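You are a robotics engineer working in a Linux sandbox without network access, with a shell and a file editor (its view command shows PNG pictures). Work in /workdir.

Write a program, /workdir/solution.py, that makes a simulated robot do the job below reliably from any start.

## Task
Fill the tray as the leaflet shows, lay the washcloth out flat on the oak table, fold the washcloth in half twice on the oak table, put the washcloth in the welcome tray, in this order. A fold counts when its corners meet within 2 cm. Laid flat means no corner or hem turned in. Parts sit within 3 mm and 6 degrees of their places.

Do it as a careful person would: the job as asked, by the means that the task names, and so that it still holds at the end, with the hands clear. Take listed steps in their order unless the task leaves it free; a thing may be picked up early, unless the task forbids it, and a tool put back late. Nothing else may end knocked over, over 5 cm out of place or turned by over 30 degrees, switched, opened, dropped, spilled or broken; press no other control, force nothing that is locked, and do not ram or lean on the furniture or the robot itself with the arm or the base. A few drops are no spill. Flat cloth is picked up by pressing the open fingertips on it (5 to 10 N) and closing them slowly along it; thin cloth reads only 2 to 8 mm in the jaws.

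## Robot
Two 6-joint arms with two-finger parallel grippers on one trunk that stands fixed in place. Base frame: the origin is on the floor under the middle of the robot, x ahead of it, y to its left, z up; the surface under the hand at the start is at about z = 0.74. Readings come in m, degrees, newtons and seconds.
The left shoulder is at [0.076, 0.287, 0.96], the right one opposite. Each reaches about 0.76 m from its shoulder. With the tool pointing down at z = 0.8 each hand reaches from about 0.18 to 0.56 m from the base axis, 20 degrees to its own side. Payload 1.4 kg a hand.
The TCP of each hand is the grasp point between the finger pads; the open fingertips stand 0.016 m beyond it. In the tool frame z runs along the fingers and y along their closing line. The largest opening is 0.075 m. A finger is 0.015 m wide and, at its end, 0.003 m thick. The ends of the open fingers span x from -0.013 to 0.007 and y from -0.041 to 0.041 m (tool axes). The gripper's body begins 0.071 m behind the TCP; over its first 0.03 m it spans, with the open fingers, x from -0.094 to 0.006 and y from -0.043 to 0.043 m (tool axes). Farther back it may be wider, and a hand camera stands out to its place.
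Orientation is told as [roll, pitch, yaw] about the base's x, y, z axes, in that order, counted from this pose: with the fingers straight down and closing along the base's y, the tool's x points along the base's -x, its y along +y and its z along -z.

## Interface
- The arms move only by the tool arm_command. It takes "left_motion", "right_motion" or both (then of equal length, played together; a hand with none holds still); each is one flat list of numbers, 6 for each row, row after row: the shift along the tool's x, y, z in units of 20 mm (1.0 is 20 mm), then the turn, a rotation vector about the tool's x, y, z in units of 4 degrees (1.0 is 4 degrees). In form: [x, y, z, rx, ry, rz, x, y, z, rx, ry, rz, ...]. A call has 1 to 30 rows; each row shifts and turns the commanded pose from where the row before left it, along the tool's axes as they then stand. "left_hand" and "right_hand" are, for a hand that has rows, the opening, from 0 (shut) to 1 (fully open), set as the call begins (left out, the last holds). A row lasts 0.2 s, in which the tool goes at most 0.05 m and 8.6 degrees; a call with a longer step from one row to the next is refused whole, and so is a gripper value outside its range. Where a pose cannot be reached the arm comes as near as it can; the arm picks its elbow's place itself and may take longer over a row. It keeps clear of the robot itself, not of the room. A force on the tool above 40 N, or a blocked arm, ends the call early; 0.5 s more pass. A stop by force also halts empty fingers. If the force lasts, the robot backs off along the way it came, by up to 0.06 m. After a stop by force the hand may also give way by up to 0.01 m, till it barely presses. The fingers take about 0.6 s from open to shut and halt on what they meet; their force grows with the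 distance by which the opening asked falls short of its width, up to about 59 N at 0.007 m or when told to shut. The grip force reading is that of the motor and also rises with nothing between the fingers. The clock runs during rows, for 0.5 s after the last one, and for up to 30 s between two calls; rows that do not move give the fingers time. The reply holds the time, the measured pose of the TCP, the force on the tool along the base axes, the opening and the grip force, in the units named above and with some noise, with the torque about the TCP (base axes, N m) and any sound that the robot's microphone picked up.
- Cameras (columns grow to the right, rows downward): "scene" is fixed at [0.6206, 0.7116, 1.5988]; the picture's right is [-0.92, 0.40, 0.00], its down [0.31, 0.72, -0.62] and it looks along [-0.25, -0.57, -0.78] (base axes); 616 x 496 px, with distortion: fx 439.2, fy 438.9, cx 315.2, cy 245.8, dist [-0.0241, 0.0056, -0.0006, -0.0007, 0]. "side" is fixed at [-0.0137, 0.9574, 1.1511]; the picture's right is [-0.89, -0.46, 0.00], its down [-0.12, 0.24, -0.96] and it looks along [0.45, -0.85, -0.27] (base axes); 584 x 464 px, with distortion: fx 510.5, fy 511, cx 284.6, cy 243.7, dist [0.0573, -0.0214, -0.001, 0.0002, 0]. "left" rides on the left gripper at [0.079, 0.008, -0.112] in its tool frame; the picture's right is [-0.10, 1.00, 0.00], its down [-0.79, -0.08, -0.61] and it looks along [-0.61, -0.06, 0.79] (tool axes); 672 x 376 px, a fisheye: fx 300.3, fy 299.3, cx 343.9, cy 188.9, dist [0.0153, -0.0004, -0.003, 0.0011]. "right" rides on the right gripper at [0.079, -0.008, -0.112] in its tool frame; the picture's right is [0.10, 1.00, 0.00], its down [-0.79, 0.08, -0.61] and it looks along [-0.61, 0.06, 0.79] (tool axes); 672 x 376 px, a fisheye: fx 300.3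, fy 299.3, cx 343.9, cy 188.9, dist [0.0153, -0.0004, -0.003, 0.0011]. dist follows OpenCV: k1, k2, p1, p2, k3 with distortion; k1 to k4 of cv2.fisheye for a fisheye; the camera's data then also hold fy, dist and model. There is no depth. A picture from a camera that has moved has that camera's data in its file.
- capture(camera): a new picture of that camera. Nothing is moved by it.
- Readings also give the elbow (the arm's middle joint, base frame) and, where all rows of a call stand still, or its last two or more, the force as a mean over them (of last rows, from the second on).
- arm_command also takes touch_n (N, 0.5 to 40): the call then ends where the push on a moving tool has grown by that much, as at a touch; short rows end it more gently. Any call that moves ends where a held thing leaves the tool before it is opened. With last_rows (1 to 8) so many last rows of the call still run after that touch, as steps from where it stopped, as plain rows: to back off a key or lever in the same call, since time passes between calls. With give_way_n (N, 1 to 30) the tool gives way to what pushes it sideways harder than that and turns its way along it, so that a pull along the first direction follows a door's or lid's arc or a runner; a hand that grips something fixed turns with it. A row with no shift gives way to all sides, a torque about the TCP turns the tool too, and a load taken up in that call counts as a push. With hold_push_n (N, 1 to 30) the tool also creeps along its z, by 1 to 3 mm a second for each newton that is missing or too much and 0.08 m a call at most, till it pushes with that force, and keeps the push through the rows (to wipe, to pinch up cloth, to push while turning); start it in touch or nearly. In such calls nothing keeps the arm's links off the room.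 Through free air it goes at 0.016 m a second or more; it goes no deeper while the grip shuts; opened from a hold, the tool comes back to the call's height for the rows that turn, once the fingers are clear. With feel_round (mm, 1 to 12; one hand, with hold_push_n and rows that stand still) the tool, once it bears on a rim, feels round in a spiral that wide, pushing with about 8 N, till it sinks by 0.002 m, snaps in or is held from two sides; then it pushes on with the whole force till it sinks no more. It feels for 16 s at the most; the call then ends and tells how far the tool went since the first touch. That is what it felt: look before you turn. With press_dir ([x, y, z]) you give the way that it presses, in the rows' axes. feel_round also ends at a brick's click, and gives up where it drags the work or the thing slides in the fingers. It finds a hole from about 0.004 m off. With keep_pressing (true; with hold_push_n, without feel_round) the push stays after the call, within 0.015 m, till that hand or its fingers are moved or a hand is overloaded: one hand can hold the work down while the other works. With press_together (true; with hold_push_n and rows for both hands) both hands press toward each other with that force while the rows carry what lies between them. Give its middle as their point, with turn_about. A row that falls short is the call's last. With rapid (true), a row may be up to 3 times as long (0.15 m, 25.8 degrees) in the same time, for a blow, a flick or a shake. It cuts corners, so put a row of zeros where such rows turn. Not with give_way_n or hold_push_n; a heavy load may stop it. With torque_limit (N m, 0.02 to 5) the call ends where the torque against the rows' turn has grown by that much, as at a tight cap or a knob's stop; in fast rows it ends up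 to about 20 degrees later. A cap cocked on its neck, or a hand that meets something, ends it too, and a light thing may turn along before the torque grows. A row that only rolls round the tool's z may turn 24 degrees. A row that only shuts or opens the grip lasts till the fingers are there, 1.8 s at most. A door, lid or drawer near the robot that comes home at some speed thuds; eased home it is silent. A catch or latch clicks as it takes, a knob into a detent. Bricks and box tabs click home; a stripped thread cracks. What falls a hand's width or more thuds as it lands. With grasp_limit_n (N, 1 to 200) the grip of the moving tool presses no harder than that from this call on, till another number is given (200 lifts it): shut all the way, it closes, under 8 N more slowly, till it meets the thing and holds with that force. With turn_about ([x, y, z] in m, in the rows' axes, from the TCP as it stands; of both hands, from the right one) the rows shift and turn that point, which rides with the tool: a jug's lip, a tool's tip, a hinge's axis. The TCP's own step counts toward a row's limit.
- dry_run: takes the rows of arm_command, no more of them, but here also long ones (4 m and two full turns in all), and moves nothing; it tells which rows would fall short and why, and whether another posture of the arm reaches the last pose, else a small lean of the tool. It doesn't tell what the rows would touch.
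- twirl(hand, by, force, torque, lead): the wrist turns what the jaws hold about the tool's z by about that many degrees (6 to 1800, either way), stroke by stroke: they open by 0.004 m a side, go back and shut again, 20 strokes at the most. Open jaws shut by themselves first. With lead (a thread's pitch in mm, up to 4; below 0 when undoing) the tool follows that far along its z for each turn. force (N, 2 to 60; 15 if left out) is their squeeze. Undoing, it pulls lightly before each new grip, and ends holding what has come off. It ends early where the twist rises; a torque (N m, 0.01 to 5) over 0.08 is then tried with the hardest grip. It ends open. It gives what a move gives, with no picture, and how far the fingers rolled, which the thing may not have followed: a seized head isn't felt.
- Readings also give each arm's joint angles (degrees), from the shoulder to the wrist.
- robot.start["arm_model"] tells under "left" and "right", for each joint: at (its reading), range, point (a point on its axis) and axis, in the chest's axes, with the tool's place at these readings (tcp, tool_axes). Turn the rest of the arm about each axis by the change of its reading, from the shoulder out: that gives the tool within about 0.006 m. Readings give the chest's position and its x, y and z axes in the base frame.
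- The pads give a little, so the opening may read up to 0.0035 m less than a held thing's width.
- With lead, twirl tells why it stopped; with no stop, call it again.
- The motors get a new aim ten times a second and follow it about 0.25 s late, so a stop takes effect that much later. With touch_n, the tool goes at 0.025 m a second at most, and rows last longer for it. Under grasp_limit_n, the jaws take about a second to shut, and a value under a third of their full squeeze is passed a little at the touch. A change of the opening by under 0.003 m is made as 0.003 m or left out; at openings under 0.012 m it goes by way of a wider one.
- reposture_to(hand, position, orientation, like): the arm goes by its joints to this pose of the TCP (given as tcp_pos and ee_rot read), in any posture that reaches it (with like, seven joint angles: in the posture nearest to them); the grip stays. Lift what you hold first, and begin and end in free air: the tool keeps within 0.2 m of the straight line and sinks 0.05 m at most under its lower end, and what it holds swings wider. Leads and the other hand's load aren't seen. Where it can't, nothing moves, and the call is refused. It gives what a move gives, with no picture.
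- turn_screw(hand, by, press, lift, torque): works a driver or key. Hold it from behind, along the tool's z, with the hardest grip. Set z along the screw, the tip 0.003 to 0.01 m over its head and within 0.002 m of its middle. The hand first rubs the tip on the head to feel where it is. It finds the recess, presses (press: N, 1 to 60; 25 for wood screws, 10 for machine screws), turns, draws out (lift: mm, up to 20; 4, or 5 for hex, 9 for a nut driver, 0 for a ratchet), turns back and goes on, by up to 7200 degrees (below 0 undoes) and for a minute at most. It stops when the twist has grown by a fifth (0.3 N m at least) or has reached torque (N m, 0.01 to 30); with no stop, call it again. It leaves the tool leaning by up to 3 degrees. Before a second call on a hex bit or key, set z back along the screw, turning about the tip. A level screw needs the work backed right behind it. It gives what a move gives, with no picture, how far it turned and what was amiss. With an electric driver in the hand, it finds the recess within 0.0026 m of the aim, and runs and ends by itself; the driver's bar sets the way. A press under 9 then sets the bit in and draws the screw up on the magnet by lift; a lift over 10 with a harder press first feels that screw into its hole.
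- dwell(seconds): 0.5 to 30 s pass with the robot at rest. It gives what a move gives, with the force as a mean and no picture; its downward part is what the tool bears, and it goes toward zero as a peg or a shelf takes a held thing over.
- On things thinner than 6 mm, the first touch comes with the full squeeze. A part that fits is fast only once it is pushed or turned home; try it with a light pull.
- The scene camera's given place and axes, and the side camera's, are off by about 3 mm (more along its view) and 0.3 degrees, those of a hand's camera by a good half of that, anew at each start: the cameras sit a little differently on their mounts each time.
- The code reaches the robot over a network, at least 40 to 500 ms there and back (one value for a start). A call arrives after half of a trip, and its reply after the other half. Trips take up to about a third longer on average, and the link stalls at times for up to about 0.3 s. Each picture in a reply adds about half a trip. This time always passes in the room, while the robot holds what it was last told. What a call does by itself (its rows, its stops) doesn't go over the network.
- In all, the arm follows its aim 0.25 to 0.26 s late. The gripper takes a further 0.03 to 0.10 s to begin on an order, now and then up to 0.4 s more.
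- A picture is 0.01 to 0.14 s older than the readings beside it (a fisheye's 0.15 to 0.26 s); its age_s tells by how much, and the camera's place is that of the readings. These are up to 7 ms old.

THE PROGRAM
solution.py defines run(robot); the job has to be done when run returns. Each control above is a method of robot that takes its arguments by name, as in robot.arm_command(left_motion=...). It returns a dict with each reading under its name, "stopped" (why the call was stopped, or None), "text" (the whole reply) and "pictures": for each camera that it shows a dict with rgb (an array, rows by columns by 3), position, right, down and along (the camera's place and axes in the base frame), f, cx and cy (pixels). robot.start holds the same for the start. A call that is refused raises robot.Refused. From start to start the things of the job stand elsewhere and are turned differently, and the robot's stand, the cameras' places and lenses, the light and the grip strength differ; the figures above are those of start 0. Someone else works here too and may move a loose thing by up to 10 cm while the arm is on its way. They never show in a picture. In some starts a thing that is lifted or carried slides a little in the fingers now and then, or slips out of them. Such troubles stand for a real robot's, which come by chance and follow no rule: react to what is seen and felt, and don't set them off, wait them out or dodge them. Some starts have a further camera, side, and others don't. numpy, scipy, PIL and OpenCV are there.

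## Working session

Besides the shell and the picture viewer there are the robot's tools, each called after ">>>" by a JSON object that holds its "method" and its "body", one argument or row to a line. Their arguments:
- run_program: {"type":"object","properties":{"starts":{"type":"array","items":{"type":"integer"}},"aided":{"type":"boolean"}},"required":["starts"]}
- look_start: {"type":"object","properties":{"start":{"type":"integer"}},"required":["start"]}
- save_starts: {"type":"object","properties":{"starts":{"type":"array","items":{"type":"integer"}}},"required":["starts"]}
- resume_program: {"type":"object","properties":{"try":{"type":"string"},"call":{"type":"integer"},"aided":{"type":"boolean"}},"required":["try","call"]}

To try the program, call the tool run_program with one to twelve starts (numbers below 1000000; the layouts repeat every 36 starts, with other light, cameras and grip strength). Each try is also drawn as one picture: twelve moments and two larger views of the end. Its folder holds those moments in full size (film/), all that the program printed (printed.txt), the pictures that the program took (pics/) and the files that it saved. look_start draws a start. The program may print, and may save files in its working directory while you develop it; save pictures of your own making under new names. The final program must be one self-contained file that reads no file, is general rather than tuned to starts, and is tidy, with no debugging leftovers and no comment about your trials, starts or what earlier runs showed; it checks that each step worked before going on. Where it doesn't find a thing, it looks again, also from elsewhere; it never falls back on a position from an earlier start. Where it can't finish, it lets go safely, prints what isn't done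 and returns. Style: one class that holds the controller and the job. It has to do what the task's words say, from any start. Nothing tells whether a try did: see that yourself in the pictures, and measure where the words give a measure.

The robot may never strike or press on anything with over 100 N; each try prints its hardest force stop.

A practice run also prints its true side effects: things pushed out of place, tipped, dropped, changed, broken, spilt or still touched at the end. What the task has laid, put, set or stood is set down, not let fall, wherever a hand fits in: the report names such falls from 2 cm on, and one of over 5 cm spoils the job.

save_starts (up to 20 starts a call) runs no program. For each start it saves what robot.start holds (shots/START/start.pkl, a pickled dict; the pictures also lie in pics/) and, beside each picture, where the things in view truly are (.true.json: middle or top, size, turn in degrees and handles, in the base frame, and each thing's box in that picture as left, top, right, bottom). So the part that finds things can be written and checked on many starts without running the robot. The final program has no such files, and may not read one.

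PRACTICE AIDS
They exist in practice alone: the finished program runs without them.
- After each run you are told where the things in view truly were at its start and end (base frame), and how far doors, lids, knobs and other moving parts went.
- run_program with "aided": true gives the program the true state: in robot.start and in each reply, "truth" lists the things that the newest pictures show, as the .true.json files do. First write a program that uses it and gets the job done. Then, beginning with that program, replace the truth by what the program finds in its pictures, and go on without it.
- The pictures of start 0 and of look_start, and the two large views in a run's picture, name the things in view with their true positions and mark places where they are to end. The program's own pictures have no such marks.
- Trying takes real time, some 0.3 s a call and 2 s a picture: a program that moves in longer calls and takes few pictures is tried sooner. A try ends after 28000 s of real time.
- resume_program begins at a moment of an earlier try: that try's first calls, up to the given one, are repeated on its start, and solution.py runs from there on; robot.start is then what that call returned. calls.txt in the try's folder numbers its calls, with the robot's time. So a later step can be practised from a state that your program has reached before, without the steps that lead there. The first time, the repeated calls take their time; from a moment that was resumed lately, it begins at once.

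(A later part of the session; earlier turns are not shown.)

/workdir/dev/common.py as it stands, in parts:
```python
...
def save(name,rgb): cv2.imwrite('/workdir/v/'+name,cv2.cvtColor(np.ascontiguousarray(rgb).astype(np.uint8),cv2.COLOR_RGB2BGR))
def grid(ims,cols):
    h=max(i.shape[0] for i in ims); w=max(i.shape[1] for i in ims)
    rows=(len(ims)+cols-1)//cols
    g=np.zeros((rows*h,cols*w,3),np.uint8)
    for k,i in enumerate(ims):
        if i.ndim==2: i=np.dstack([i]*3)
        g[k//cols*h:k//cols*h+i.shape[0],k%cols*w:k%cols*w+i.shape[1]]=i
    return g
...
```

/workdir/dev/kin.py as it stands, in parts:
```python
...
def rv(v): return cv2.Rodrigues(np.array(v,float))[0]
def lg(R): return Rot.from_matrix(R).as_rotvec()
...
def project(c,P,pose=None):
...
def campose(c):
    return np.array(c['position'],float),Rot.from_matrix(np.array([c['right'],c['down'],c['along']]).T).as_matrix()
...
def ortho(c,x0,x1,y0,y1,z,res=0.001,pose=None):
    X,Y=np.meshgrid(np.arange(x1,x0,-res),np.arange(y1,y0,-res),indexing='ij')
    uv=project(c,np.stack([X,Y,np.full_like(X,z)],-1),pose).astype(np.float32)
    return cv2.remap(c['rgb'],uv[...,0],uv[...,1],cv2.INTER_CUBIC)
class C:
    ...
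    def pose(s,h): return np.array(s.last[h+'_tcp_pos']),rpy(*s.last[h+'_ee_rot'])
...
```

>>> {"method": "run_program", "body": {
  "starts": [0,27,14],
  "aided": true
}}

```text
start 0: the program ran to its end; ended at 142 s after 94 calls; force stops 0; side effects: none; picture: runs/004_start0/film.png
truly, at the start (base frame, m): monoi flask middle [0.43, -0.341, 0.779], turned -104.0 degrees; lotion flask middle [0.261, -0.349, 0.779], turned 59.0 degrees; bath salts flask middle [0.318, -0.346, 0.779], turned 75.0 degrees; guest soap middle [0.608, -0.24, 0.752], turned -160.0 degrees; bud vase middle [0.591, -0.013, 0.764], turned -142.0 degrees; tiare flower middle [0.58, -0.112, 0.751], turned 138.0 degrees; washcloth middle [0.373, 0.149, 0.758], its own corners [[0.385, 0.245, 0.743], [0.411, 0.144, 0.743], [0.427, -0.003, 0.754], [0.255, 0.192, 0.743]], 38% lying open; oak table top [0.525, 0.375, 0.74], turned -90.0 degrees; welcome tray top [0.333, -0.175, 0.746], turned -90.0 degrees; welcome tray middle [0.38, -0.175, 0.751], turned -90.0 degrees; flower block middle [0.575, 0.055, 0.754], turned -90.0 degrees
truly, at the end (base frame, m): monoi flask middle [0.43, -0.341, 0.779], turned -104.0 degrees; lotion flask middle [0.261, -0.349, 0.779], turned 59.0 degrees; bath salts flask middle [0.318, -0.346, 0.779], turned 75.0 degrees; guest soap middle [0.608, -0.24, 0.752], turned -160.0 degrees; bud vase middle [0.591, -0.013, 0.764], turned -142.0 degrees; tiare flower middle [0.58, -0.112, 0.751], turned 138.0 degrees; washcloth middle [0.373, 0.149, 0.758], its own corners [[0.385, 0.245, 0.743], [0.411, 0.144, 0.743], [0.427, -0.003, 0.754], [0.255, 0.192, 0.743]], 38% lying open; oak table top [0.525, 0.375, 0.74], turned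 -90.0 degrees; welcome tray top [0.333, -0.175, 0.746], turned -90.0 degrees; welcome tray middle [0.38, -0.175, 0.751], turned -90.0 degrees; flower block middle [0.575, 0.055, 0.754], turned -90.0 degrees
7 -3.7] [-0.2  0.6  0.1] dq [-0.2  0.1  0.5 -0.4 -0.4  0.1] F [4.7, -2.2, 1.3] w 0.0752 0.1 None t 100.2 wall 1.2
go left [ 0.3069 -0.0122  0.9254] err [ 1.8  2.5 -1.6] [0.3 0.  0.4] dq [-0.3  0.1  0.1  0.1  0.2 -0. ] F [-1.2, 1.2, -0.1] w 0.0752 0.1 None t 102.9 wall 1.2
go left [ 0.252  -0.0161  0.9589] err [-0.6  0.5  1. ] [-0.1 -0.5 -0.1] dq [ 0.2 -0.6  0.5 -0.4  0.3  0. ] F [-1.0, 1.6, -0.5] w 0.0752 0.1 None t 107.3 wall 2.1
go left [0.2455 0.0397 0.9421] err [-0.   1.6 -1.5] [0.2 0.5 0.3] dq [-0.3  0.2 -0.2  0.5 -0.3  0.3] F [0.7, -1.5, 0.9] w 0.0752 0.1 None t 110.3 wall 1.5
go left [0.2994 0.004  0.9212] err [2.7 0.4 2. ] [-0.5 -0.7 -0. ] dq [-0.2 -0.5  0.2 -0.4  0.2 -0.2] F [-0.4, -0.3, -0.9] w 0.0752 0.0 None t 113.5 wall 1.5
go left [ 0.2404 -0.1211  0.8804] err [ 1.6 -1.5  2.7] [-0.5  0.1  0.1] dq [-0.2 -0.1 -0.5  0.  -0.2 -0.1] F [-0.1, -0.5, 0.3] w 0.0752 0.0 None t 116.2 wall 1.3
go left [0.3331 0.1301 0.9628] err [ 3.9  2.  -2.6] [-0.1 -0.2  0.4] dq [-0.7  0.3  0.2 -0.8 -0.1 -0.3] F [-1.6, -0.1, -1.1] w 0.0752 0.1 None t 119.1 wall 1.4
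go left [0.4319 0.0362 0.8961] err [2.1 3.1 2.6] [-0.1 -0.5  0.3] dq [-0.3 -0.6  0.4 -0.3  0.2 -0.1] F [3.2, -2.4, 0.5] w 0.0752 0.0 None t 121.7 wall 1.3
go left [0.236  0.0547 0.9878] err [ 3.9  0.1 -1.3] [-0.2 -0.  -0.2] dq [-0.9  0.3  0.2 -0.7 -0.7 -0.8] F [2.5, -1.5, 0.6] w 0.0752 0.1 None t 124.2 wall 1.3
go left [0.5217 0.0779 0.8983] err [-0.2  1.8  1.1] [ 0.2 -0.4  0.1] dq [-0.  -0.8  1.3 -0.7  0.3  0. ] F [-6.9, 0.6, 0.0] w 0.0752 0.1 None t 127.2 wall 1.5
go left [0.5288 0.0732 0.9014] err [-1.1  1.7  2.7] [-0.2 -0.1 -0.1] dq [-0.1 -0.8  0.9 -0.2 -0.2 -0.2] F [-3.2, 1.5, -2.2] w 0.0752 0.1 None t 129.5 wall 1.0
go left [ 0.3537 -0.0135  0.9123] err [-0.4  1.7 -2.9] [ 0.2  0.4 -0.3] dq [-0.2 -0.   0.6 -0.2 -0.4 -0.3] F [0.0, 0.4, -1.8] w 0.0752 0.0 None t 132.2 wall 1.3
go left [ 0.3148 -0.0743  0.8999] err [-0.4  2.7 -0.7] [0.2 0.1 0.6] dq [-0.1 -0.3  0.5  0.1  0.3  0.4] F [1.6, -2.5, 0.1] w 0.0752 0.1 None t 134.3 wall 1.0
go left [ 0.344  -0.0458  0.8764] err [-0.9 -2.4  2.6] [-0.4 -0.  -0.4] dq [ 0.2 -0.2 -0.2  0.1 -0.2 -0.1] F [-0.7, 1.8, 0.3] w 0.0752 0.1 None t 136.8 wall 1.1
go left [ 0.4096 -0.0144  0.8758] err [1.1 0.4 2.2] [-0.2 -0.4  0.1] dq [-0.1 -0.5  0.5 -0.4  0.1  0. ] F [-4.6, 1.8, -0.6] w 0.0752 0.0 None t 139.8 wall 1.4
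go left [ 0.298  -0.0543  0.916 ] err [ 2.7  0.  -2. ] [-0.2  0.3  0.1] dq [-0.4  0.4 -0.3 -0.1 -0.4 -0.3] F [0.8, -1.6, -0.4] w 0.0752 0.0 None t 141.8 wall 1.0

start 27: the program ran to its end; ended at 130 s after 94 calls; force stops 0; side effects: none; picture: runs/004_start27/film.png
truly, at the start (base frame, m): monoi flask middle [0.564, -0.318, 0.779], turned 62.0 degrees; lotion flask middle [0.286, -0.324, 0.779], turned 4.0 degrees; bath salts flask middle [0.392, -0.368, 0.779], turned -96.0 degrees; guest soap middle [0.467, -0.356, 0.752], turned -170.0 degrees; bud vase middle [0.562, 0.083, 0.764], turned -44.0 degrees; tiare flower middle [0.365, -0.03, 0.751], turned -130.0 degrees; washcloth middle [0.421, 0.16, 0.76], its own corners [[0.437, 0.254, 0.743], [0.453, 0.15, 0.743], [0.467, 0.105, 0.774], [0.312, 0.205, 0.743]], 30% lying open; oak table top [0.575, 0.375, 0.74], turned -90.0 degrees; welcome tray top [0.383, -0.175, 0.746], turned -90.0 degrees; welcome tray middle [0.43, -0.175, 0.751], turned -90.0 degrees; flower block middle [0.625, 0.055, 0.754], turned -90.0 degrees
truly, at the end (base frame, m): monoi flask middle [0.564, -0.318, 0.779], turned 62.0 degrees; lotion flask middle [0.286, -0.324, 0.779], turned 4.0 degrees; bath salts flask middle [0.392, -0.368, 0.779], turned -96.0 degrees; guest soap middle [0.467, -0.356, 0.752], turned -170.0 degrees; bud vase middle [0.562, 0.083, 0.764], turned -44.0 degrees; tiare flower middle [0.365, -0.03, 0.751], turned -130.0 degrees; washcloth middle [0.421, 0.16, 0.76], its own corners [[0.437, 0.254, 0.743], [0.453, 0.15, 0.743], [0.467, 0.105, 0.774], [0.312, 0.205, 0.743]], 30% lying open; oak table top [0.575, 0.375, 0.74], turned -90.0 degrees; welcome tray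 top [0.383, -0.175, 0.746], turned -90.0 degrees; flower block middle [0.625, 0.055, 0.754], turned -90.0 degrees; welcome tray middle [0.43, -0.175, 0.751], turned -90.0 degrees
45 0.0667 1.0066] err [-0.8 -0.1  0.9] [-0.1 -0.3  0.1] dq [ 0.  -0.4  0.6 -0.5 -0.1  0.1] F [-4.7, 1.1, -2.3] w 0.075 0.1 None t 88.0 wall 0.8
go left [0.2819 0.1494 0.9381] err [-0.7 -1.5  0.8] [-0.3  0.4  0.4] dq [ 0.   0.1 -0.2  0.1 -0.5  0.5] F [2.4, -0.5, 0.9] w 0.075 0.1 None t 90.2 wall 1.0
go left [ 0.23   -0.144   0.9174] err [-0.2  1.3  1. ] [-0.1 -0.1 -0.1] dq [ 0.  -0.5  0.6 -0.3 -0.  -0.2] F [-1.2, 4.0, -1.3] w 0.075 0.0 None t 93.4 wall 1.5
go left [0.4424 0.0951 0.9238] err [-0.3  0.7  1. ] [-0.2 -0.2 -0. ] dq [-0.1 -0.4  0.5 -0.2 -0.1 -0.2] F [-5.3, 2.0, -1.8] w 0.075 0.1 None t 96.3 wall 1.4
go left [0.519  0.0634 0.9531] err [-0.3  1.4 -1.9] [0.2 0.4 0.1] dq [-0.1  0.2 -0.   0.3  0.   0. ] F [4.2, -1.2, 1.2] w 0.075 0.1 None t 98.5 wall 1.1
go left [ 0.3069 -0.0122  0.9254] err [ 0.8  1.  -0.9] [0.3 0.2 0.1] dq [-0.1  0.2 -0.2  0.3  0.1 -0. ] F [1.2, -1.7, 0.3] w 0.075 0.1 None t 100.7 wall 1.1
go left [0.2455 0.0397 0.9421] err [-1.1  1.1 -0.2] [ 0.1  0.4 -0. ] dq [-0.1 -0.2  0.   0.4 -0.4  0.1] F [0.1, 2.2, -1.1] w 0.075 0.0 None t 103.3 wall 1.6
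go left [0.2994 0.004  0.9212] err [-0.4 -0.2  0.3] [-0.  -0.5 -0.2] dq [ 0.2 -0.4  0.4 -0.3  0.2 -0. ] F [-4.1, 3.5, -1.7] w 0.075 0.0 None t 106.1 wall 1.5
go left [ 0.2404 -0.1211  0.8804] err [-0.7  2.5  1.7] [-0.   0.3  0.4] dq [-0.1 -0.6  0.6  0.2 -0.3  0.4] F [-0.7, 7.3, -0.7] w 0.075 0.0 None t 108.5 wall 1.3
go left [0.3331 0.1301 0.9628] err [-1.2  0.5 -1.8] [0.3 0.2 0.2] dq [ 0.1 -0.1  0.5 -0.2  0.2  0.2] F [0.1, -0.7, -1.1] w 0.075 0.2 None t 111.2 wall 1.7
go left [0.4319 0.0362 0.8961] err [ 0.4 -0.2  1.8] [-0.2 -0.7  0.3] dq [ 0.2 -0.8  0.9 -1.   0.4  0.3] F [-5.0, 2.8, -1.0] w 0.075 0.1 None t 113.7 wall 1.1
go left [0.236  0.0547 0.9878] err [ 2.3 -0.1  1.8] [-0.1  0.2 -0.1] dq [-0.6  0.3 -0.6  0.2 -0.6 -0.5] F [0.7, 0.1, -0.9] w 0.075 0.0 None t 115.8 wall 1.1
go left [0.5217 0.0779 0.8983] err [-2.6 -0.1 -2.3] [0.3 0.2 0. ] dq [ 0.3 -0.4  1.2 -0.6  0.3  0.2] F [-5.1, 1.9, -0.8] w 0.075 0.0 None t 118.4 wall 1.5
go left [0.2347 0.0671 0.9753] err [ 2.6 -0.5  0.3] [ 0.2 -0.2 -0.2] dq [-0.1  0.3 -0.6  0.1  0.3 -0.3] F [0.8, -1.2, 0.1] w 0.075 0.1 None t 122.9 wall 2.3
go left [0.5288 0.0732 0.9014] err [ 0.7 -0.   0.9] [ 0.1 -0.2 -0.1] dq [ 0.1  0.  -0.3  0.1  0.2 -0.1] F [-7.5, 2.2, -0.5] w 0.075 0.0 None t 127.0 wall 2.2
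go left [0.412  0.1593 0.9524] err [ 0.1  1.3 -0.8] [ 0.   0.2 -0.1] dq [-0.3  0.1  0.   0.1 -0.2 -0.2] F [1.6, -1.2, 0.1] w 0.075 0.0 None t 129.4 wall 1.2

start 14: the program ran to its end; ended at 158 s after 94 calls; force stops 0; side effects: none; picture: runs/004_start14/film.png
truly, at the start (base frame, m): monoi flask middle [0.333, -0.303, 0.779], turned 60.0 degrees; lotion flask middle [0.215, -0.292, 0.779], turned -118.0 degrees; bath salts flask middle [0.598, -0.305, 0.779], turned -80.0 degrees; guest soap middle [0.608, -0.072, 0.752], turned 172.0 degrees; bud vase middle [0.484, 0.239, 0.764], turned -93.0 degrees; tiare flower middle [0.49, 0.154, 0.751], turned -10.0 degrees; washcloth middle [0.286, 0.144, 0.763], its own corners [[0.268, 0.227, 0.743], [0.316, 0.142, 0.743], [0.398, 0.064, 0.757], [0.17, 0.171, 0.749]], 24% lying open; oak table top [0.525, 0.425, 0.74], turned -90.0 degrees; welcome tray top [0.333, -0.125, 0.746], turned -90.0 degrees; welcome tray middle [0.38, -0.125, 0.751], turned -90.0 degrees; flower block middle [0.575, 0.105, 0.754], turned -90.0 degrees
truly, at the end (base frame, m): monoi flask middle [0.333, -0.303, 0.779], turned 60.0 degrees; lotion flask middle [0.215, -0.292, 0.779], turned -118.0 degrees; bath salts flask middle [0.598, -0.305, 0.779], turned -80.0 degrees; guest soap middle [0.608, -0.072, 0.752], turned 172.0 degrees; bud vase middle [0.484, 0.239, 0.764], turned -93.0 degrees; tiare flower middle [0.49, 0.154, 0.751], turned -10.0 degrees; washcloth middle [0.286, 0.144, 0.763], its own corners [[0.268, 0.227, 0.743], [0.316, 0.142, 0.743], [0.398, 0.064, 0.757], [0.17, 0.171, 0.749]], 24% lying open; oak table top [0.525, 0.425, 0.74], turned -90.0 degrees; welcome tray top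 [0.333, -0.125, 0.746], turned -90.0 degrees; welcome tray middle [0.38, -0.125, 0.751], turned -90.0 degrees; flower block middle [0.575, 0.105, 0.754], turned -90.0 degrees
err [ 1.  -0.9 -1.6] [0.2 0.3 0.1] dq [ 0.1  0.7 -0.5  0.2 -0.1  0.1] F [2.7, -1.3, -0.2] w 0.075 0.0 None t 107.8 wall 1.1
go left [ 0.252  -0.0161  0.9589] err [-0.1  0.8  0.7] [-0.1 -0.2 -0.1] dq [-0.  -0.3  0.1 -0.   0.1 -0.2] F [-2.6, 3.9, -1.6] w 0.075 0.1 None t 111.9 wall 2.2
go left [0.2455 0.0397 0.9421] err [ 0.6  0.8 -0.4] [-0.1  0.2  0.5] dq [-0.3  0.1 -0.2  0.2 -0.2  0.4] F [0.7, -3.9, 1.2] w 0.075 0.0 None t 115.8 wall 1.7
go left [0.2994 0.004  0.9212] err [0.4 0.9 0.5] [-0.3 -0.5 -0.2] dq [-0.1 -0.6  0.7 -0.6  0.1 -0.3] F [-0.7, 1.5, -0.4] w 0.075 0.1 None t 119.1 wall 1.6
go left [0.3272 0.1838 0.9019] err [-0.9 -0.  -1.3] [ 0.3  0.1 -0.1] dq [ 0.1  0.   0.2 -0.   0.3  0.1] F [2.7, -0.1, 0.1] w 0.075 0.1 None t 121.7 wall 1.3
go left [ 0.2404 -0.1211  0.8804] err [-0.6  1.5  2.7] [-0.   0.3  0.1] dq [-0.  -0.4  0.   0.4 -0.2  0.1] F [-0.7, 5.3, -0.4] w 0.075 0.2 None t 124.8 wall 1.5
go left [0.3331 0.1301 0.9628] err [-0.1  1.4 -3.1] [ 0.5 -0.1  0.3] dq [ 0.   0.1  0.5 -0.4  0.4  0.2] F [-2.8, 0.7, -2.0] w 0.075 0.0 None t 127.8 wall 1.4
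go left [0.4319 0.0362 0.8961] err [-0.9 -0.9  1.9] [-0.2 -0.4  0. ] dq [ 0.2 -0.7  0.7 -0.6  0.2  0.2] F [1.6, -0.8, 0.2] w 0.075 0.1 None t 130.4 wall 1.2
go left [0.236  0.0547 0.9878] err [ 0.8 -0.7  0. ] [-0.1  0.2 -0.1] dq [-0.2  0.2 -0.2 -0.1 -0.3 -0.1] F [2.0, -2.5, 1.1] w 0.075 0.0 None t 133.1 wall 1.3
go left [0.5217 0.0779 0.8983] err [ 0.3 -0.6  1.9] [-0.1 -0.4 -0.2] dq [ 0.1 -0.3  0.1 -0.1 -0.  -0.2] F [-6.2, 1.7, -1.5] w 0.075 0.1 None t 136.4 wall 1.8
go left [0.2347 0.0671 0.9753] err [ 2.7  0.4 -1.4] [ 0.1 -0.4  0. ] dq [-0.2  0.2  0.  -0.4  0.4 -0.2] F [0.1, -1.0, 0.7] w 0.075 0.0 None t 141.7 wall 2.3
go left [0.5288 0.0732 0.9014] err [0.5 0.4 1.7] [ 0.1 -0.3  0. ] dq [ 0.1 -0.3  0.2 -0.2  0.2  0.1] F [-5.6, 2.2, -1.2] w 0.075 0.0 None t 146.2 wall 2.2
go left [ 0.3148 -0.0743  0.8999] err [ 0.1  0.6 -2. ] [-0.   0.4 -0.5] dq [-0.3  0.1  0.3 -0.3 -0.6 -0.5] F [-0.7, 0.9, 0.6] w 0.075 0.1 None t 149.1 wall 1.5
go left [ 0.344  -0.0458  0.8764] err [-1.4 -0.2  1.2] [-0.4  0.2 -0.5] dq [-0.  -0.4  0.5 -0.3 -0.5 -0.4] F [0.4, -1.0, -0.3] w 0.075 0.0 None t 151.8 wall 1.3
go left [ 0.4096 -0.0144  0.8758] err [-1.4 -0.4  1.1] [-0.1 -0.1 -0.1] dq [ 0.1 -0.4  0.6 -0.3 -0.1  0. ] F [-4.9, 3.6, -1.4] w 0.075 0.1 None t 154.9 wall 1.4
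go left [ 0.298  -0.0543  0.916 ] err [-0.2 -0.3 -0.9] [-0.3  0.4 -0.3] dq [-0.1 -0.1  0.3 -0.3 -0.6 -0.3] F [0.7, -0.9, -0.5] w 0.075 0.1 None t 157.2 wall 0.9
```

```bash
cd /workdir/runs; ls; cut -c1-250 00*_start0/printed.txt | tail -52
```

```text
003_start0
004_start0
004_start14
004_start27
go right [ 0.5   -0.175  0.88 ] err [-77.8 -72.8 -44.7] [ 0.4 -4.6  0.2] [-2.7, -0.5, 0.1] [7.4, 32.3, 0.0, 96.1, 47.1, 90.1, 7.2] None t 32.7 wall 1.4 []
go right [ 0.5   -0.175  0.82 ] err [-69.6 -71.3 -40.5] [ 0.5 -4.9  0.2] [-1.8, -0.7, 3.1] [7.4, 39.5, 0.0, 98.3, 37.3, 90.1, 7.2] None t 34.6 wall 1.5 []
go right [ 0.59 -0.09  0.83] err [-69.9 -71.3 -34.7] [ 0.4 -5.1  0.2] [-5.6, -1.6, -1.0] [15.7, 62.1, 0.0, 51.9, 60.9, 90.9, 15.4] None t 36.9 wall 2.4 []
go right [ 0.59 -0.09  0.9 ] err [-77.3 -72.7 -40.3] [ 0.3 -4.4  0.3] [-1.7, -0.7, -0.3] [15.8, 58.4, 0.0, 44.3, 72.9, 90.9, 15.5] None t 38.8 wall 0.9 []
go right [ 0.4  -0.34  0.9 ] err [-75.2 -74.8 -54.6] [-0.1 -4.4 -0. ] [2.0, -0.8, -0.3] [-21.2, 16.0, 0.0, 117.6, 42.3, 88.5, -21.1] None t 41.8 wall 1.8 []
{'stopped': None, 'text': "right hand would fall short: row 9, 10, 11, 12, 13, 14 (row 9: the arm can't take that pose from this posture; short by 0.029 m and 0.0 degrees; no clear posture reaches the last pose from here)", 'right hand would fall sho
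go left [0.25 0.42 0.98] err [-2.4 -0.5  0.9] [ 0.3  0.6 -0.1] dq [ 0.3 -0.1 -0.   0.6  0.6  0.2] F [-2.0, -0.7, -0.6] w 0.0752 0.1 None t 2.9 wall 1.6
go right [ 0.235  -0.1857  0.9435] err [-0.5  0.4 -1.1] [-0.3  0.1  0.3] dq [ 0.3  0.2  0.1 -0.1  0.2 -0. ] F [1.5, 0.3, 0.8] w 0.0752 0.0 None t 6.2 wall 1.8
go right [ 0.3241 -0.4465  0.9733] err [ 0.3  2.3 -1.3] [-0.1  0.3 -0. ] dq [ 0.4 -0.1  0.4 -0.4  0.1  0.5] F [-3.3, 2.9, -2.0] w 0.0752 0.0 None t 10.9 wall 2.3
go right [ 0.56   -0.2386  0.9643] err [0.  0.3 2.8] [ 0.  -0.3  0.1] dq [ 0.1 -0.2 -0.3  0.2 -0.1 -0.1] F [-6.1, -0.7, -2.5] w 0.0752 0.0 None t 15.8 wall 2.6
go right [ 0.2603 -0.1334  0.9309] err [-0.3  0.4  0.7] [ 0.2  0.6 -0. ] dq [-0.2  0.4 -0.5  0.5 -0.5 -0.1] F [2.5, 1.2, -0.2] w 0.0752 0.0 None t 20.6 wall 2.4
go right [0.2965 0.0441 0.9913] err [0.1 0.4 1.7] [0.3 0.3 0.3] dq [-0.2 -0.1 -0.3  0.1 -0.5 -0.4] F [-2.5, -4.1, -2.8] w 0.0752 0.0 None t 23.9 wall 1.7
go right [ 0.2685 -0.3387  0.9599] err [-1.2  0.7 -3. ] [-0.3  0.  -0.1] dq [ 0.2 -0.3  0.9 -0.7  0.3  0.3] F [-2.0, 1.0, -0.6] w 0.0752 0.0 None t 27.2 wall 1.8
go right [ 0.3296 -0.4011  0.9886] err [-0.4  0.9 -0.6] [0.1 0.2 0.1] dq [ 0.1  0.1 -0.   0.2  0.1 -0. ] F [-1.1, 1.6, -1.7] w 0.0752 0.1 None t 30.1 wall 1.5
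go right [ 0.3253 -0.1748  0.9592] err [-1.4 -1.2  0.6] [ 0.3 -0.3  0.4] dq [-0.1 -0.7  0.7 -0.3 -0.2 -0.5] F [-1.9, -1.6, 0.2] w 0.0752 0.0 None t 32.8 wall 1.7
go right [ 0.4557 -0.325   0.9339] err [ 1.3  1.1 -0.2] [-0.2 -0.2  0.2] dq [ 0.2 -0.  -0.  -0.2  0.2  0. ] F [-2.3, 0.5, 0.1] w 0.0752 0.1 None t 37.0 wall 1.8
go right [ 0.5035 -0.3866  0.999 ] err [3.3 1.9 0.3] [-0.1 -0.3  0.3] dq [ 0.3  0.5 -0.8  0.1  0.  -0.1] F [-6.9, 1.8, -3.6] w 0.0752 0.1 None t 39.1 wall 1.5
go right [ 0.2948 -0.3283  0.949 ] err [ 3.1  2.8 -0. ] [-0.3  0.7  0.5] dq [ 0.9  1.2 -1.   0.5  0.4  0.4] F [2.8, -0.6, 1.0] w 0.0752 0.1 None t 42.0 wall 1.7
go right [ 0.281  -0.229   0.9403] err [-1.   2.9 -2.9] [0.5 0.1 0.3] dq [ 0.4  0.1  0.6 -0.6 -0.5  0.1] F [-2.7, -1.7, -1.7] w 0.0752 0.1 None t 43.9 wall 0.9
go right [0.4304 0.013  0.8703] err [-0.2 -1.3  3.1] [0.3 0.1 0.2] dq [-0.2 -0.6  0.2  0.1 -0.3 -0.4] F [-4.4, -4.3, -0.8] w 0.0752 0.0 None t 47.6 wall 2.1
go right [ 0.2725 -0.2379  0.9556] err [ 2.2  2.2 -0.8] [-0.2 -0.3  0.1] dq [ 0.6  0.4 -0.1 -0.5  0.2  0.3] F [-1.5, -0.1, -1.9] w 0.0752 0.1 None t 50.6 wall 1.6
go right [ 0.4265 -0.1377  0.9631] err [ 0.8 -2.1 -0.2] [-0.3 -0.3  0.4] dq [-0.2  0.1 -0.  -0.1  0.3 -0.6] F [-1.5, -0.6, 0.5] w 0.0752 0.1 None t 53.9 wall 1.5
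go right [ 0.3369 -0.2763  0.9005] err [ 0.  -0.3  0.4] [-0.1  0.5  0.1] dq [ 0.   0.5 -0.5  0.7  0.1  0. ] F [-1.2, 0.1, -0.1] w 0.0752 0.0 None t 59.8 wall 3.1
go right [ 0.3339 -0.2157  0.9704] err [-0.8 -0.4 -0.7] [-0.  -0.1  0. ] dq [ 0.1 -0.3  0.5 -0.3  0.   0. ] F [-3.0, -1.9, -1.7] w 0.0752 0.0 None t 63.2 wall 1.4
go right [ 0.3927 -0.1495  0.8857] err [0.4 0.6 1.2] [-0.4  0.1  0.4] dq [ 0.2  0.1 -0.6  0.6  0.2 -0.3] F [0.6, 0.0, 1.1] w 0.0752 0.2 None t 66.7 wall 1.7
go right [3.705e-01 6.000e-04 8.725e-01] err [-2.3  0.4 -1.2] [ 0.2 -0.1  0.4] dq [ 0.2 -0.5  1.  -0.8 -0.1 -0.2] F [-2.2, -4.2, -1.3] w 0.0752 0.1 None t 69.0 wall 1.2
go right [ 0.3573 -0.0255  0.9251] err [ 0.6  2.  -3.6] [-0.2  0.5  0.4] dq [ 0.   0.7 -0.3 -0.3 -0.3 -0.6] F [1.4, 3.6, 1.0] w 0.0752 0.0 None t 70.7 wall 0.8
go right [ 0.3259 -0.3354  0.9894] err [ 0.3  0.9 -0.4] [-0.2  0.  -0. ] dq [ 0.2 -0.   0.1 -0.2  0.2  0.3] F [-0.3, 0.6, 0.7] w 0.0752 0.1 None t 75.6 wall 2.5
go right [ 0.2609 -0.3688  0.9814] err [2.6 0.3 2.2] [-0.1 -0.6  0.6] dq [ 0.2  0.  -0.6  0.  -0.1 -0.4] F [-0.2, -0.4, 0.5] w 0.0752 0.1 None t 77.7 wall 1.0
go right [ 0.2  -0.55  0.98] err [1.1 4.4 0.6] [-0.   0.1  0.5] dq [ 0.7 -0.6  0.7  0.1  0.1  0.2] F [-2.3, 3.4, -0.9] w 0.0752 0.0 None t 81.0 wall 1.6
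go left [ 0.2396 -0.0473  0.9691] err [ 2.7  1.1 -1.1] [-0.4  0.1  0.3] dq [-0.5 -0.5  0.9 -0.9 -0.3 -0.2] F [0.3, -2.9, 1.8] w 0.0752 0.1 None t 84.5 wall 2.3
go left [0.4094 0.0333 0.9555] err [0.6 3.  3.9] [ 0.1 -0.2  0.5] dq [-0.3 -0.5 -0.4  0.7  0.3 -0. ] F [0.7, -1.1, 0.7] w 0.0752 0.0 None t 86.8 wall 1.2
go left [0.4645 0.0667 1.0066] err [ 2.2 -0.6  0.7] [ 0.1 -0.4  0.3] dq [ 0.1 -0.   0.  -0.6  0.3  0.4] F [-5.2, 0.5, -1.6] w 0.0752 0.1 None t 88.7 wall 0.9
go left [0.2819 0.1494 0.9381] err [ 0.3 -4.3  1.2] [-0.3  0.1  0.2] dq [ 0.6  0.3 -0.5 -0.1 -0.3  0.9] F [2.1, -0.7, 2.0] w 0.0752 0.0 None t 91.2 wall 1.1
go left [ 0.23   -0.144   0.9174] err [4.1 1.4 1.9] [-0.7  0.  -0.2] dq [-0.6 -0.7  0.7 -0.8 -0.5 -0.6] F [-1.5, 4.4, -1.9] w 0.0752 0.0 None t 94.3 wall 1.6
go left [0.4424 0.0951 0.9238] err [-1.   2.9  0.4] [-0.1 -0.2  0.4] dq [-0.3 -1.   1.7 -0.9  0.   0.1] F [-4.5, 0.9, -2.0] w 0.0752 0.0 None t 97.4 wall 1.4
go left [0.519  0.0634 0.9531] err [-0.2  1.7 -3.7] [-0.2  0.6  0.1] dq [-0.2  0.1  0.5 -0.4 -0.4  0.1] F [4.7, -2.2, 1.3] w 0.0752 0.1 None t 100.2 wall 1.2
go left [ 0.3069 -0.0122  0.9254] err [ 1.8  2.5 -1.6] [0.3 0.  0.4] dq [-0.3  0.1  0.1  0.1  0.2 -0. ] F [-1.2, 1.2, -0.1] w 0.0752 0.1 None t 102.9 wall 1.2
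go left [ 0.252  -0.0161  0.9589] err [-0.6  0.5  1. ] [-0.1 -0.5 -0.1] dq [ 0.2 -0.6  0.5 -0.4  0.3  0. ] F [-1.0, 1.6, -0.5] w 0.0752 0.1 None t 107.3 wall 2.1
go left [0.2455 0.0397 0.9421] err [-0.   1.6 -1.5] [0.2 0.5 0.3] dq [-0.3  0.2 -0.2  0.5 -0.3  0.3] F [0.7, -1.5, 0.9] w 0.0752 0.1 None t 110.3 wall 1.5
go left [0.2994 0.004  0.9212] err [2.7 0.4 2. ] [-0.5 -0.7 -0. ] dq [-0.2 -0.5  0.2 -0.4  0.2 -0.2] F [-0.4, -0.3, -0.9] w 0.0752 0.0 None t 113.5 wall 1.5
go left [ 0.2404 -0.1211  0.8804] err [ 1.6 -1.5  2.7] [-0.5  0.1  0.1] dq [-0.2 -0.1 -0.5  0.  -0.2 -0.1] F [-0.1, -0.5, 0.3] w 0.0752 0.0 None t 116.2 wall 1.3
go left [0.3331 0.1301 0.9628] err [ 3.9  2.  -2.6] [-0.1 -0.2  0.4] dq [-0.7  0.3  0.2 -0.8 -0.1 -0.3] F [-1.6, -0.1, -1.1] w 0.0752 0.1 None t 119.1 wall 1.4
go left [0.4319 0.0362 0.8961] err [2.1 3.1 2.6] [-0.1 -0.5  0.3] dq [-0.3 -0.6  0.4 -0.3  0.2 -0.1] F [3.2, -2.4, 0.5] w 0.0752 0.0 None t 121.7 wall 1.3
go left [0.236  0.0547 0.9878] err [ 3.9  0.1 -1.3] [-0.2 -0.  -0.2] dq [-0.9  0.3  0.2 -0.7 -0.7 -0.8] F [2.5, -1.5, 0.6] w 0.0752 0.1 None t 124.2 wall 1.3
go left [0.5217 0.0779 0.8983] err [-0.2  1.8  1.1] [ 0.2 -0.4  0.1] dq [-0.  -0.8  1.3 -0.7  0.3  0. ] F [-6.9, 0.6, 0.0] w 0.0752 0.1 None t 127.2 wall 1.5
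go left [0.5288 0.0732 0.9014] err [-1.1  1.7  2.7] [-0.2 -0.1 -0.1] dq [-0.1 -0.8  0.9 -0.2 -0.2 -0.2] F [-3.2, 1.5, -2.2] w 0.0752 0.1 None t 129.5 wall 1.0
go left [ 0.3537 -0.0135  0.9123] err [-0.4  1.7 -2.9] [ 0.2  0.4 -0.3] dq [-0.2 -0.   0.6 -0.2 -0.4 -0.3] F [0.0, 0.4, -1.8] w 0.0752 0.0 None t 132.2 wall 1.3
go left [ 0.3148 -0.0743  0.8999] err [-0.4  2.7 -0.7] [0.2 0.1 0.6] dq [-0.1 -0.3  0.5  0.1  0.3  0.4] F [1.6, -2.5, 0.1] w 0.0752 0.1 None t 134.3 wall 1.0
go left [ 0.344  -0.0458  0.8764] err [-0.9 -2.4  2.6] [-0.4 -0.  -0.4] dq [ 0.2 -0.2 -0.2  0.1 -0.2 -0.1] F [-0.7, 1.8, 0.3] w 0.0752 0.1 None t 136.8 wall 1.1
go left [ 0.4096 -0.0144  0.8758] err [1.1 0.4 2.2] [-0.2 -0.4  0.1] dq [-0.1 -0.5  0.5 -0.4  0.1  0. ] F [-4.6, 1.8, -0.6] w 0.0752 0.0 None t 139.8 wall 1.4
go left [ 0.298  -0.0543  0.916 ] err [ 2.7  0.  -2. ] [-0.2  0.3  0.1] dq [-0.4  0.4 -0.3 -0.1 -0.4 -0.3] F [0.8, -1.6, -0.4] w 0.0752 0.0 None t 141.8 wall 1.0
```

```bash
cd /workdir/dev; cat > t1.py <<'E'
from common import *; from kin import *
L=pickle.load(open('/workdir/runs/004_start0/log.pkl','rb'))
ims=[]
for h in ('right','left'):
    P=[e for e in L if e['kind']=='pic' and e['cam']==h]
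    A=np.array([e['pic']['rgb'] for e in P])
    ims.append(np.percentile(A,85,axis=0).astype(np.uint8))
    for e in P[:3]:
        c=e['pic'];im=c['rgb'].copy()
        t=np.linspace(0,1,30)[:,None];K=np.array([[-.15,-.105,0],[.15,-.105,0],[.15,.105,0],[-.15,.105,0]])+[.38,-.175,.762]
        for i in range(4):
            for u in project(c,K[i]*(1-t)+K[(i+1)%4]*t): cv2.circle(im,tuple(u.astype(int)),1,(0,255,0),-1)
        ims.append(im)
save('a.png',grid(ims,2))
E
python3 t1.py
```

```text
(no output)
```

View /workdir/v/a.png

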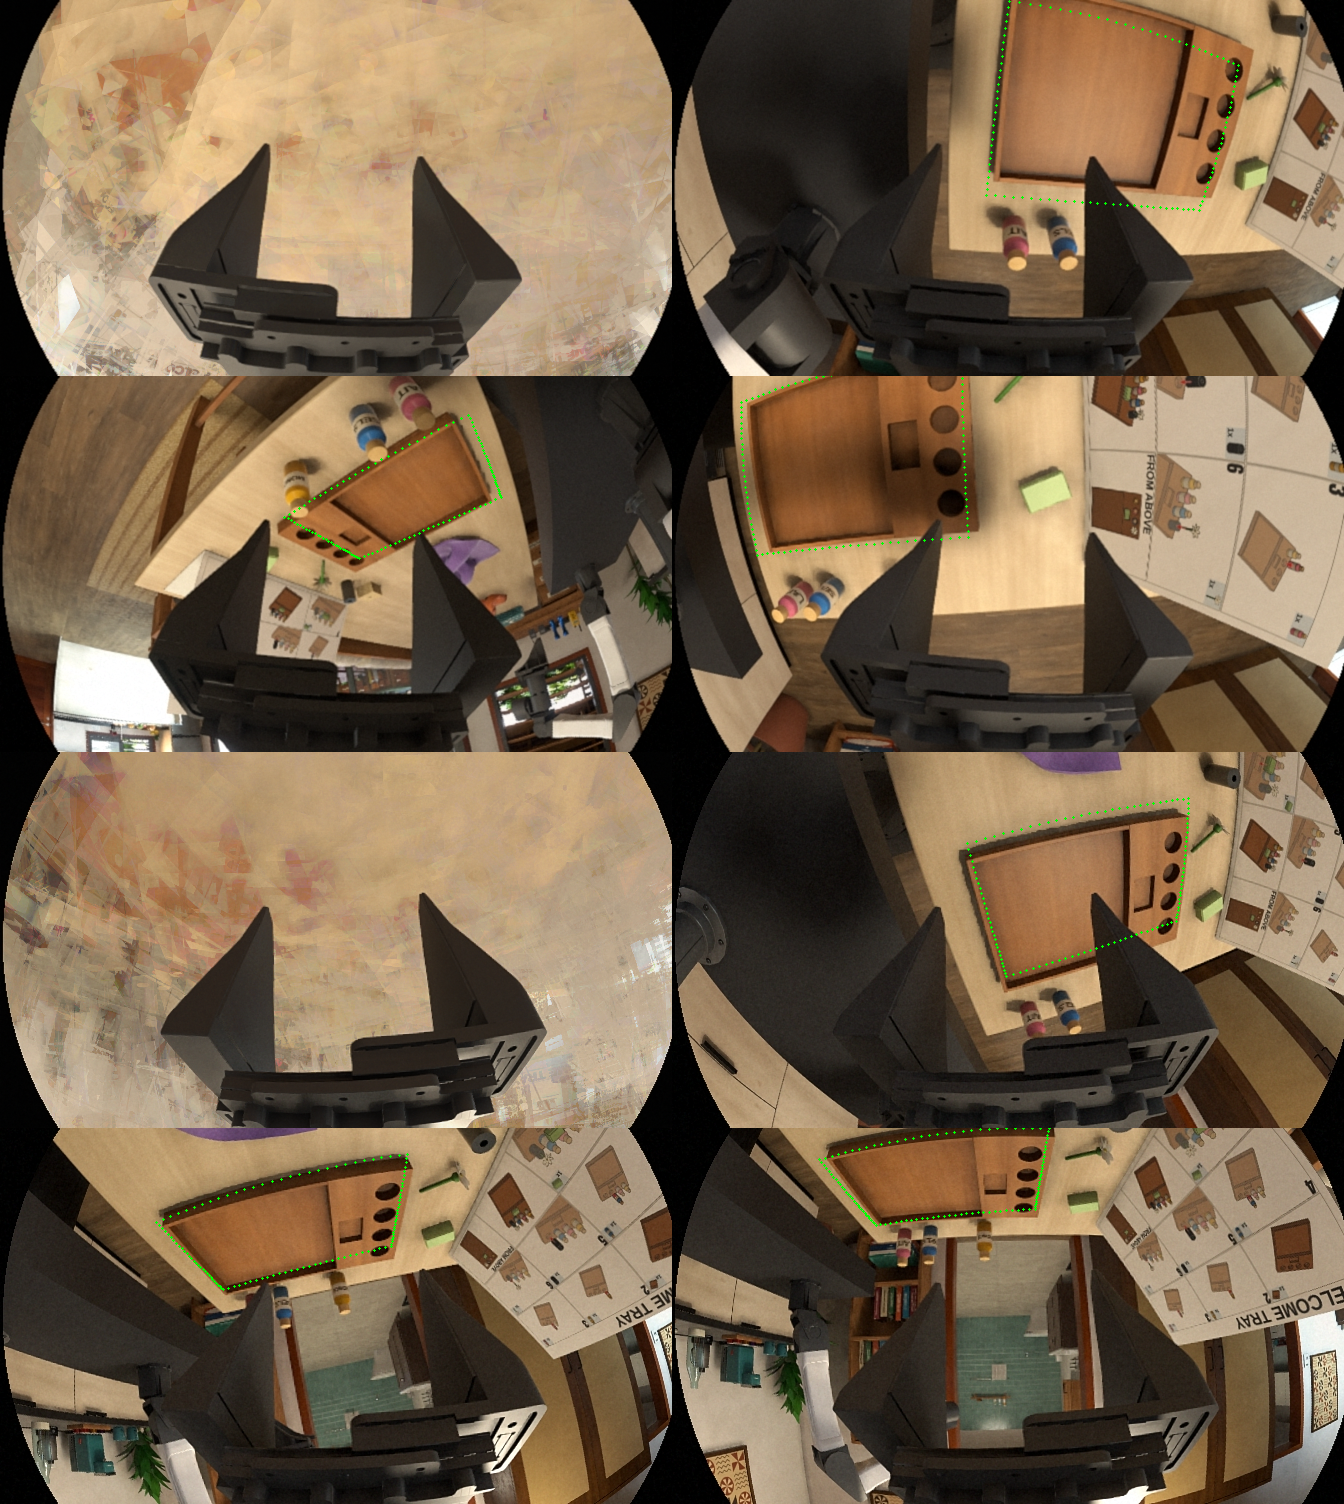

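```bash
cd /workdir/dev; cat > trayfit.py <<'E'
from kin import *
from scipy import ndimage as ndi
H=0.022
def tray_edges(holes=True,hx=0.118,hp=0.048,hr=0.0168,sx=0.074,sw=0.018,sl=0.028):
    P=[];N=[];K=[]
    def rect(cx,a,b,sign,kind,step=0.006):
        for n,half,run in (((1,0),a,b),((-1,0),a,b),((0,1),b,a),((0,-1),b,a)):
            m=max(3,int(2*run/step))
            for t in np.linspace(-run+0.004,run-0.004,m):
                P.append([cx+n[0]*half+abs(n[1])*t,n[1]*half+abs(n[0])*t,H]);N.append([sign*n[0],sign*n[1],0]);K.append(kind)
    rect(0,0.15,0.105,1,0);rect(-0.047,0.096,0.098,-1,1)
    if holes:
        rect(sx,sw,sl,-1,2,0.004)
        for i in range(4):
            for a in np.arange(24)*np.pi/12:
                P.append([hx+hr*np.cos(a),(1.5-i)*hp+hr*np.sin(a),H]);N.append([-np.cos(a),-np.sin(a),0]);K.append(3+i)
    return np.array(P),np.array(N,float),np.array(K)
def gmask(c,h,width=0.075):
    g=c['rgb'].max(2); m=np.zeros(g.shape,np.uint8)
    poly={'right':[(267,140),(274,148),(262,275),(342,282),(345,310),(406,310),(410,155),(424,150),(490,230),(527,275),(478,340),(478,376),(190,376),(145,280),(165,238)],
          'left':[(264,150),(276,158),(280,312),(345,312),(346,282),(428,275),(414,145),(424,135),(522,225),(552,275),(500,376),(210,376),(156,275),(200,228)]}[h]
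    cv2.fillPoly(m,[np.array(poly)],1)
    yy,xx=np.indices(g.shape)
    m|=(np.hypot(xx-c['cx'],yy-c['cy'])>325).astype(np.uint8)
    return cv2.dilate(m,np.ones((5,5),np.uint8))>0
def feats(c,s):
    L=np.log(cv2.GaussianBlur(c['rgb'].astype(np.float32),(0,0),s)+8)
    lum=L@np.float32([.4,.45,.15]); red=(L[...,0]-L[...,1])*1.5-0.5*lum
    G=np.stack([np.stack([cv2.Sobel(f,cv2.CV_32F,1,0)/8,cv2.Sobel(f,cv2.CV_32F,0,1)/8],-1) for f in (lum,red)])
    return G
def samp(A,uv):
    sh=uv.shape[:-1];uv=uv.reshape(-1,uv.shape[-2],2).astype(np.float32)
    return cv2.remap(A,uv[...,0],uv[...,1],cv2.INTER_LINEAR,borderValue=0).reshape(sh+A.shape[2:])
def fit(c,pose,P,N,K,mask,coarse=True):
    pos,R=pose
    T=np.cross(N,[0,0,1.])
    def geom(pos,R):
        uv=project(c,P,(pos,R));t=project(c,P+T*1e-3,(pos,R))-uv;n=np.stack([t[:,1],-t[:,0]],1);n/=np.linalg.norm(n,axis=1)[:,None]
        n*=np.sign(((project(c,P+N*1e-3,(pos,R))-uv)*n).sum(1))[:,None]
        return uv,n
    sil=((K==0)&(((pos-P)*N).sum(1)<0.01))
    def resp(G,uv,n):
        a=-(samp(G[0],uv)*n).sum(-1);b=-(samp(G[1],uv)*n).sum(-1)
        return a,b
    if coarse:
        G=feats(c,2.0)*~mask[None,...,None];best=(-1,)
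        g=np.radians(np.arange(-7,7.1,0.5))
        for roll in np.radians([-4,-2,0,2,4]):
            Rr=R@rv([0,0,roll]);uv,n=geom(pos,Rr)
            du=(project(c,P,(pos,Rr@rv([.01,0,0])))-uv)/.01;dv=(project(c,P,(pos,Rr@rv([0,.01,0])))-uv)/.01
            U=uv+g[:,None,None,None]*du+g[None,:,None,None]*dv
            a,b=resp(G,U,n);sc=np.tanh(np.where(sil,b,a)/0.05).sum(-1)
            i,j=np.unravel_index(sc.argmax(),sc.shape)
            if sc[i,j]>best[0]: best=(sc[i,j],Rr@rv([g[i],g[j],0]))
        R=best[1]
    p0=pose[0];G=feats(c,0.8)*~mask[None,...,None]
    for rng in (7,5,4,3,2.5,2,2):
        uv,n=geom(pos,R);s=np.arange(-rng,rng+.01,.25)
        a,b=resp(G,uv+s[:,None,None]*n,n);e=np.where(sil,b,a)
        k=(e*np.exp(-.5*(s[:,None]/rng)**2)).argmax(0);i=np.arange(len(P));pk=e[k,i]
        w=np.clip(e-0.6*pk,0,None)*(abs(s[:,None]-s[k])<=1.5);d=(w*s[:,None]).sum(0)/(w.sum(0)+1e-9)
        vis=samp((~mask).astype(np.float32),uv[None])[0]>.99
        ok=(pk>0.025)&(k>0)&(k<len(s)-1)&vis
        Jm=np.stack([((project(c,P,(pos+x[:3],rv(x[3:])@R))-uv)*n).sum(1)/1e-4 for x in np.eye(6)*1e-4],1)
        x=np.zeros(6);Pr=np.diag([1/.015]*3+[1/.1]*3)**2
        for it in range(6):
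            r=d-Jm@x;w=ok/(1+(r/(rng*0.25))**2)**(1 if it else 0)/0.7**2
            A=Jm.T@(Jm*w[:,None]);x=np.linalg.solve(A+Pr,Jm.T@(w*d)-Pr@np.r_[pos-p0,0,0,0])
        pos=pos+x[:3];R=rv(x[3:])@R
    r=d-Jm@x;good=ok&(abs(r)<1)
    return (pos,R),dict(uv=geom(pos,R)[0],good=good,vis=vis,r=r,A=A,n=n,sil=sil)
E
cat > t2.py <<'E'
from common import *; from trayfit import *
L=pickle.load(open('/workdir/runs/004_start0/log.pkl','rb'))
P,N,K=tray_edges(False);P=P+[.38,-.175,.74]
ims=[]
for e in [e for e in L if e['kind']=='pic' and e['cam']=='right']:
    c=e['pic'];pose,o=fit(c,campose(c),P,N,K,gmask(c,'right'))
    print(o['good'].sum(),o['vis'].sum(),((pose[0]-c['position'])*1000).round(1),np.degrees(lg(pose[1]@campose(c)[1].T)).round(1))
    ims.append(ortho(c,.41,.54,-.29,-.06,.762,0.0004,pose))
save('a.png',grid(ims[:12],3))
E
python3 t2.py
```

```text
218 239 [  5.5   2.2 -10.9] [-3.8  1.3 -1.4]
226 279 [1.9 5.1 1.4] [-0.4  4.5 -0.4]
202 244 [ 6.5  8.2 -6. ] [-2.8  2.8 -1.8]
189 199 [-1.8  0.3  4.5] [-3.9 -0.  -2.3]
193 255 [ 2.4  1.4 -6.9] [-3.2 -2.4 -1.5]
165 204 [ 1.3 10.3  2.3] [-2.3  2.7 -1.7]
183 225 [-3.9  7.7 -1.3] [ 0.7  4.7 -1.7]
190 193 [-0.9  3.8 -0.2] [-3.5 -0.3 -1.4]
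191 216 [2.  4.1 6.2] [-3.1  2.3 -0.9]
201 238 [-2.6  4.9  5.4] [-1.7  2.3 -1.9]
212 258 [1.7 5.4 5.2] [-2.4  2.3 -1.5]
205 224 [0.3 3.8 4.1] [-3.5 -0.2 -1.2]
195 243 [ 3.8  2.8 -6.1] [-3.7 -1.7 -1.1]
209 217 [ 0.1  5.3 -0.2] [-3.3  0.7 -1.8]
231 257 [ 3.8  1.3 -6.2] [-3.4  1.  -1.7]
216 259 [0.2 0.6 8.5] [-3.8  1.8 -0.7]
219 234 [-2.5  2.   3.6] [-3.1 -0.1 -1.7]
172 182 [ 0.8  6.4 -3.5] [-3.4  0.9 -1.6]
149 205 [ 3.3  0.6 -6.3] [-3.  -2.3 -1.1]
157 210 [ 4.6 -0.9 -7.2] [-2.9 -2.9 -0.6]
221 238 [-3.5  0.5  3.9] [-2.5  2.3 -1.8]
189 220 [6.8 0.5 4.4] [-2.   3.3 -0.7]
```

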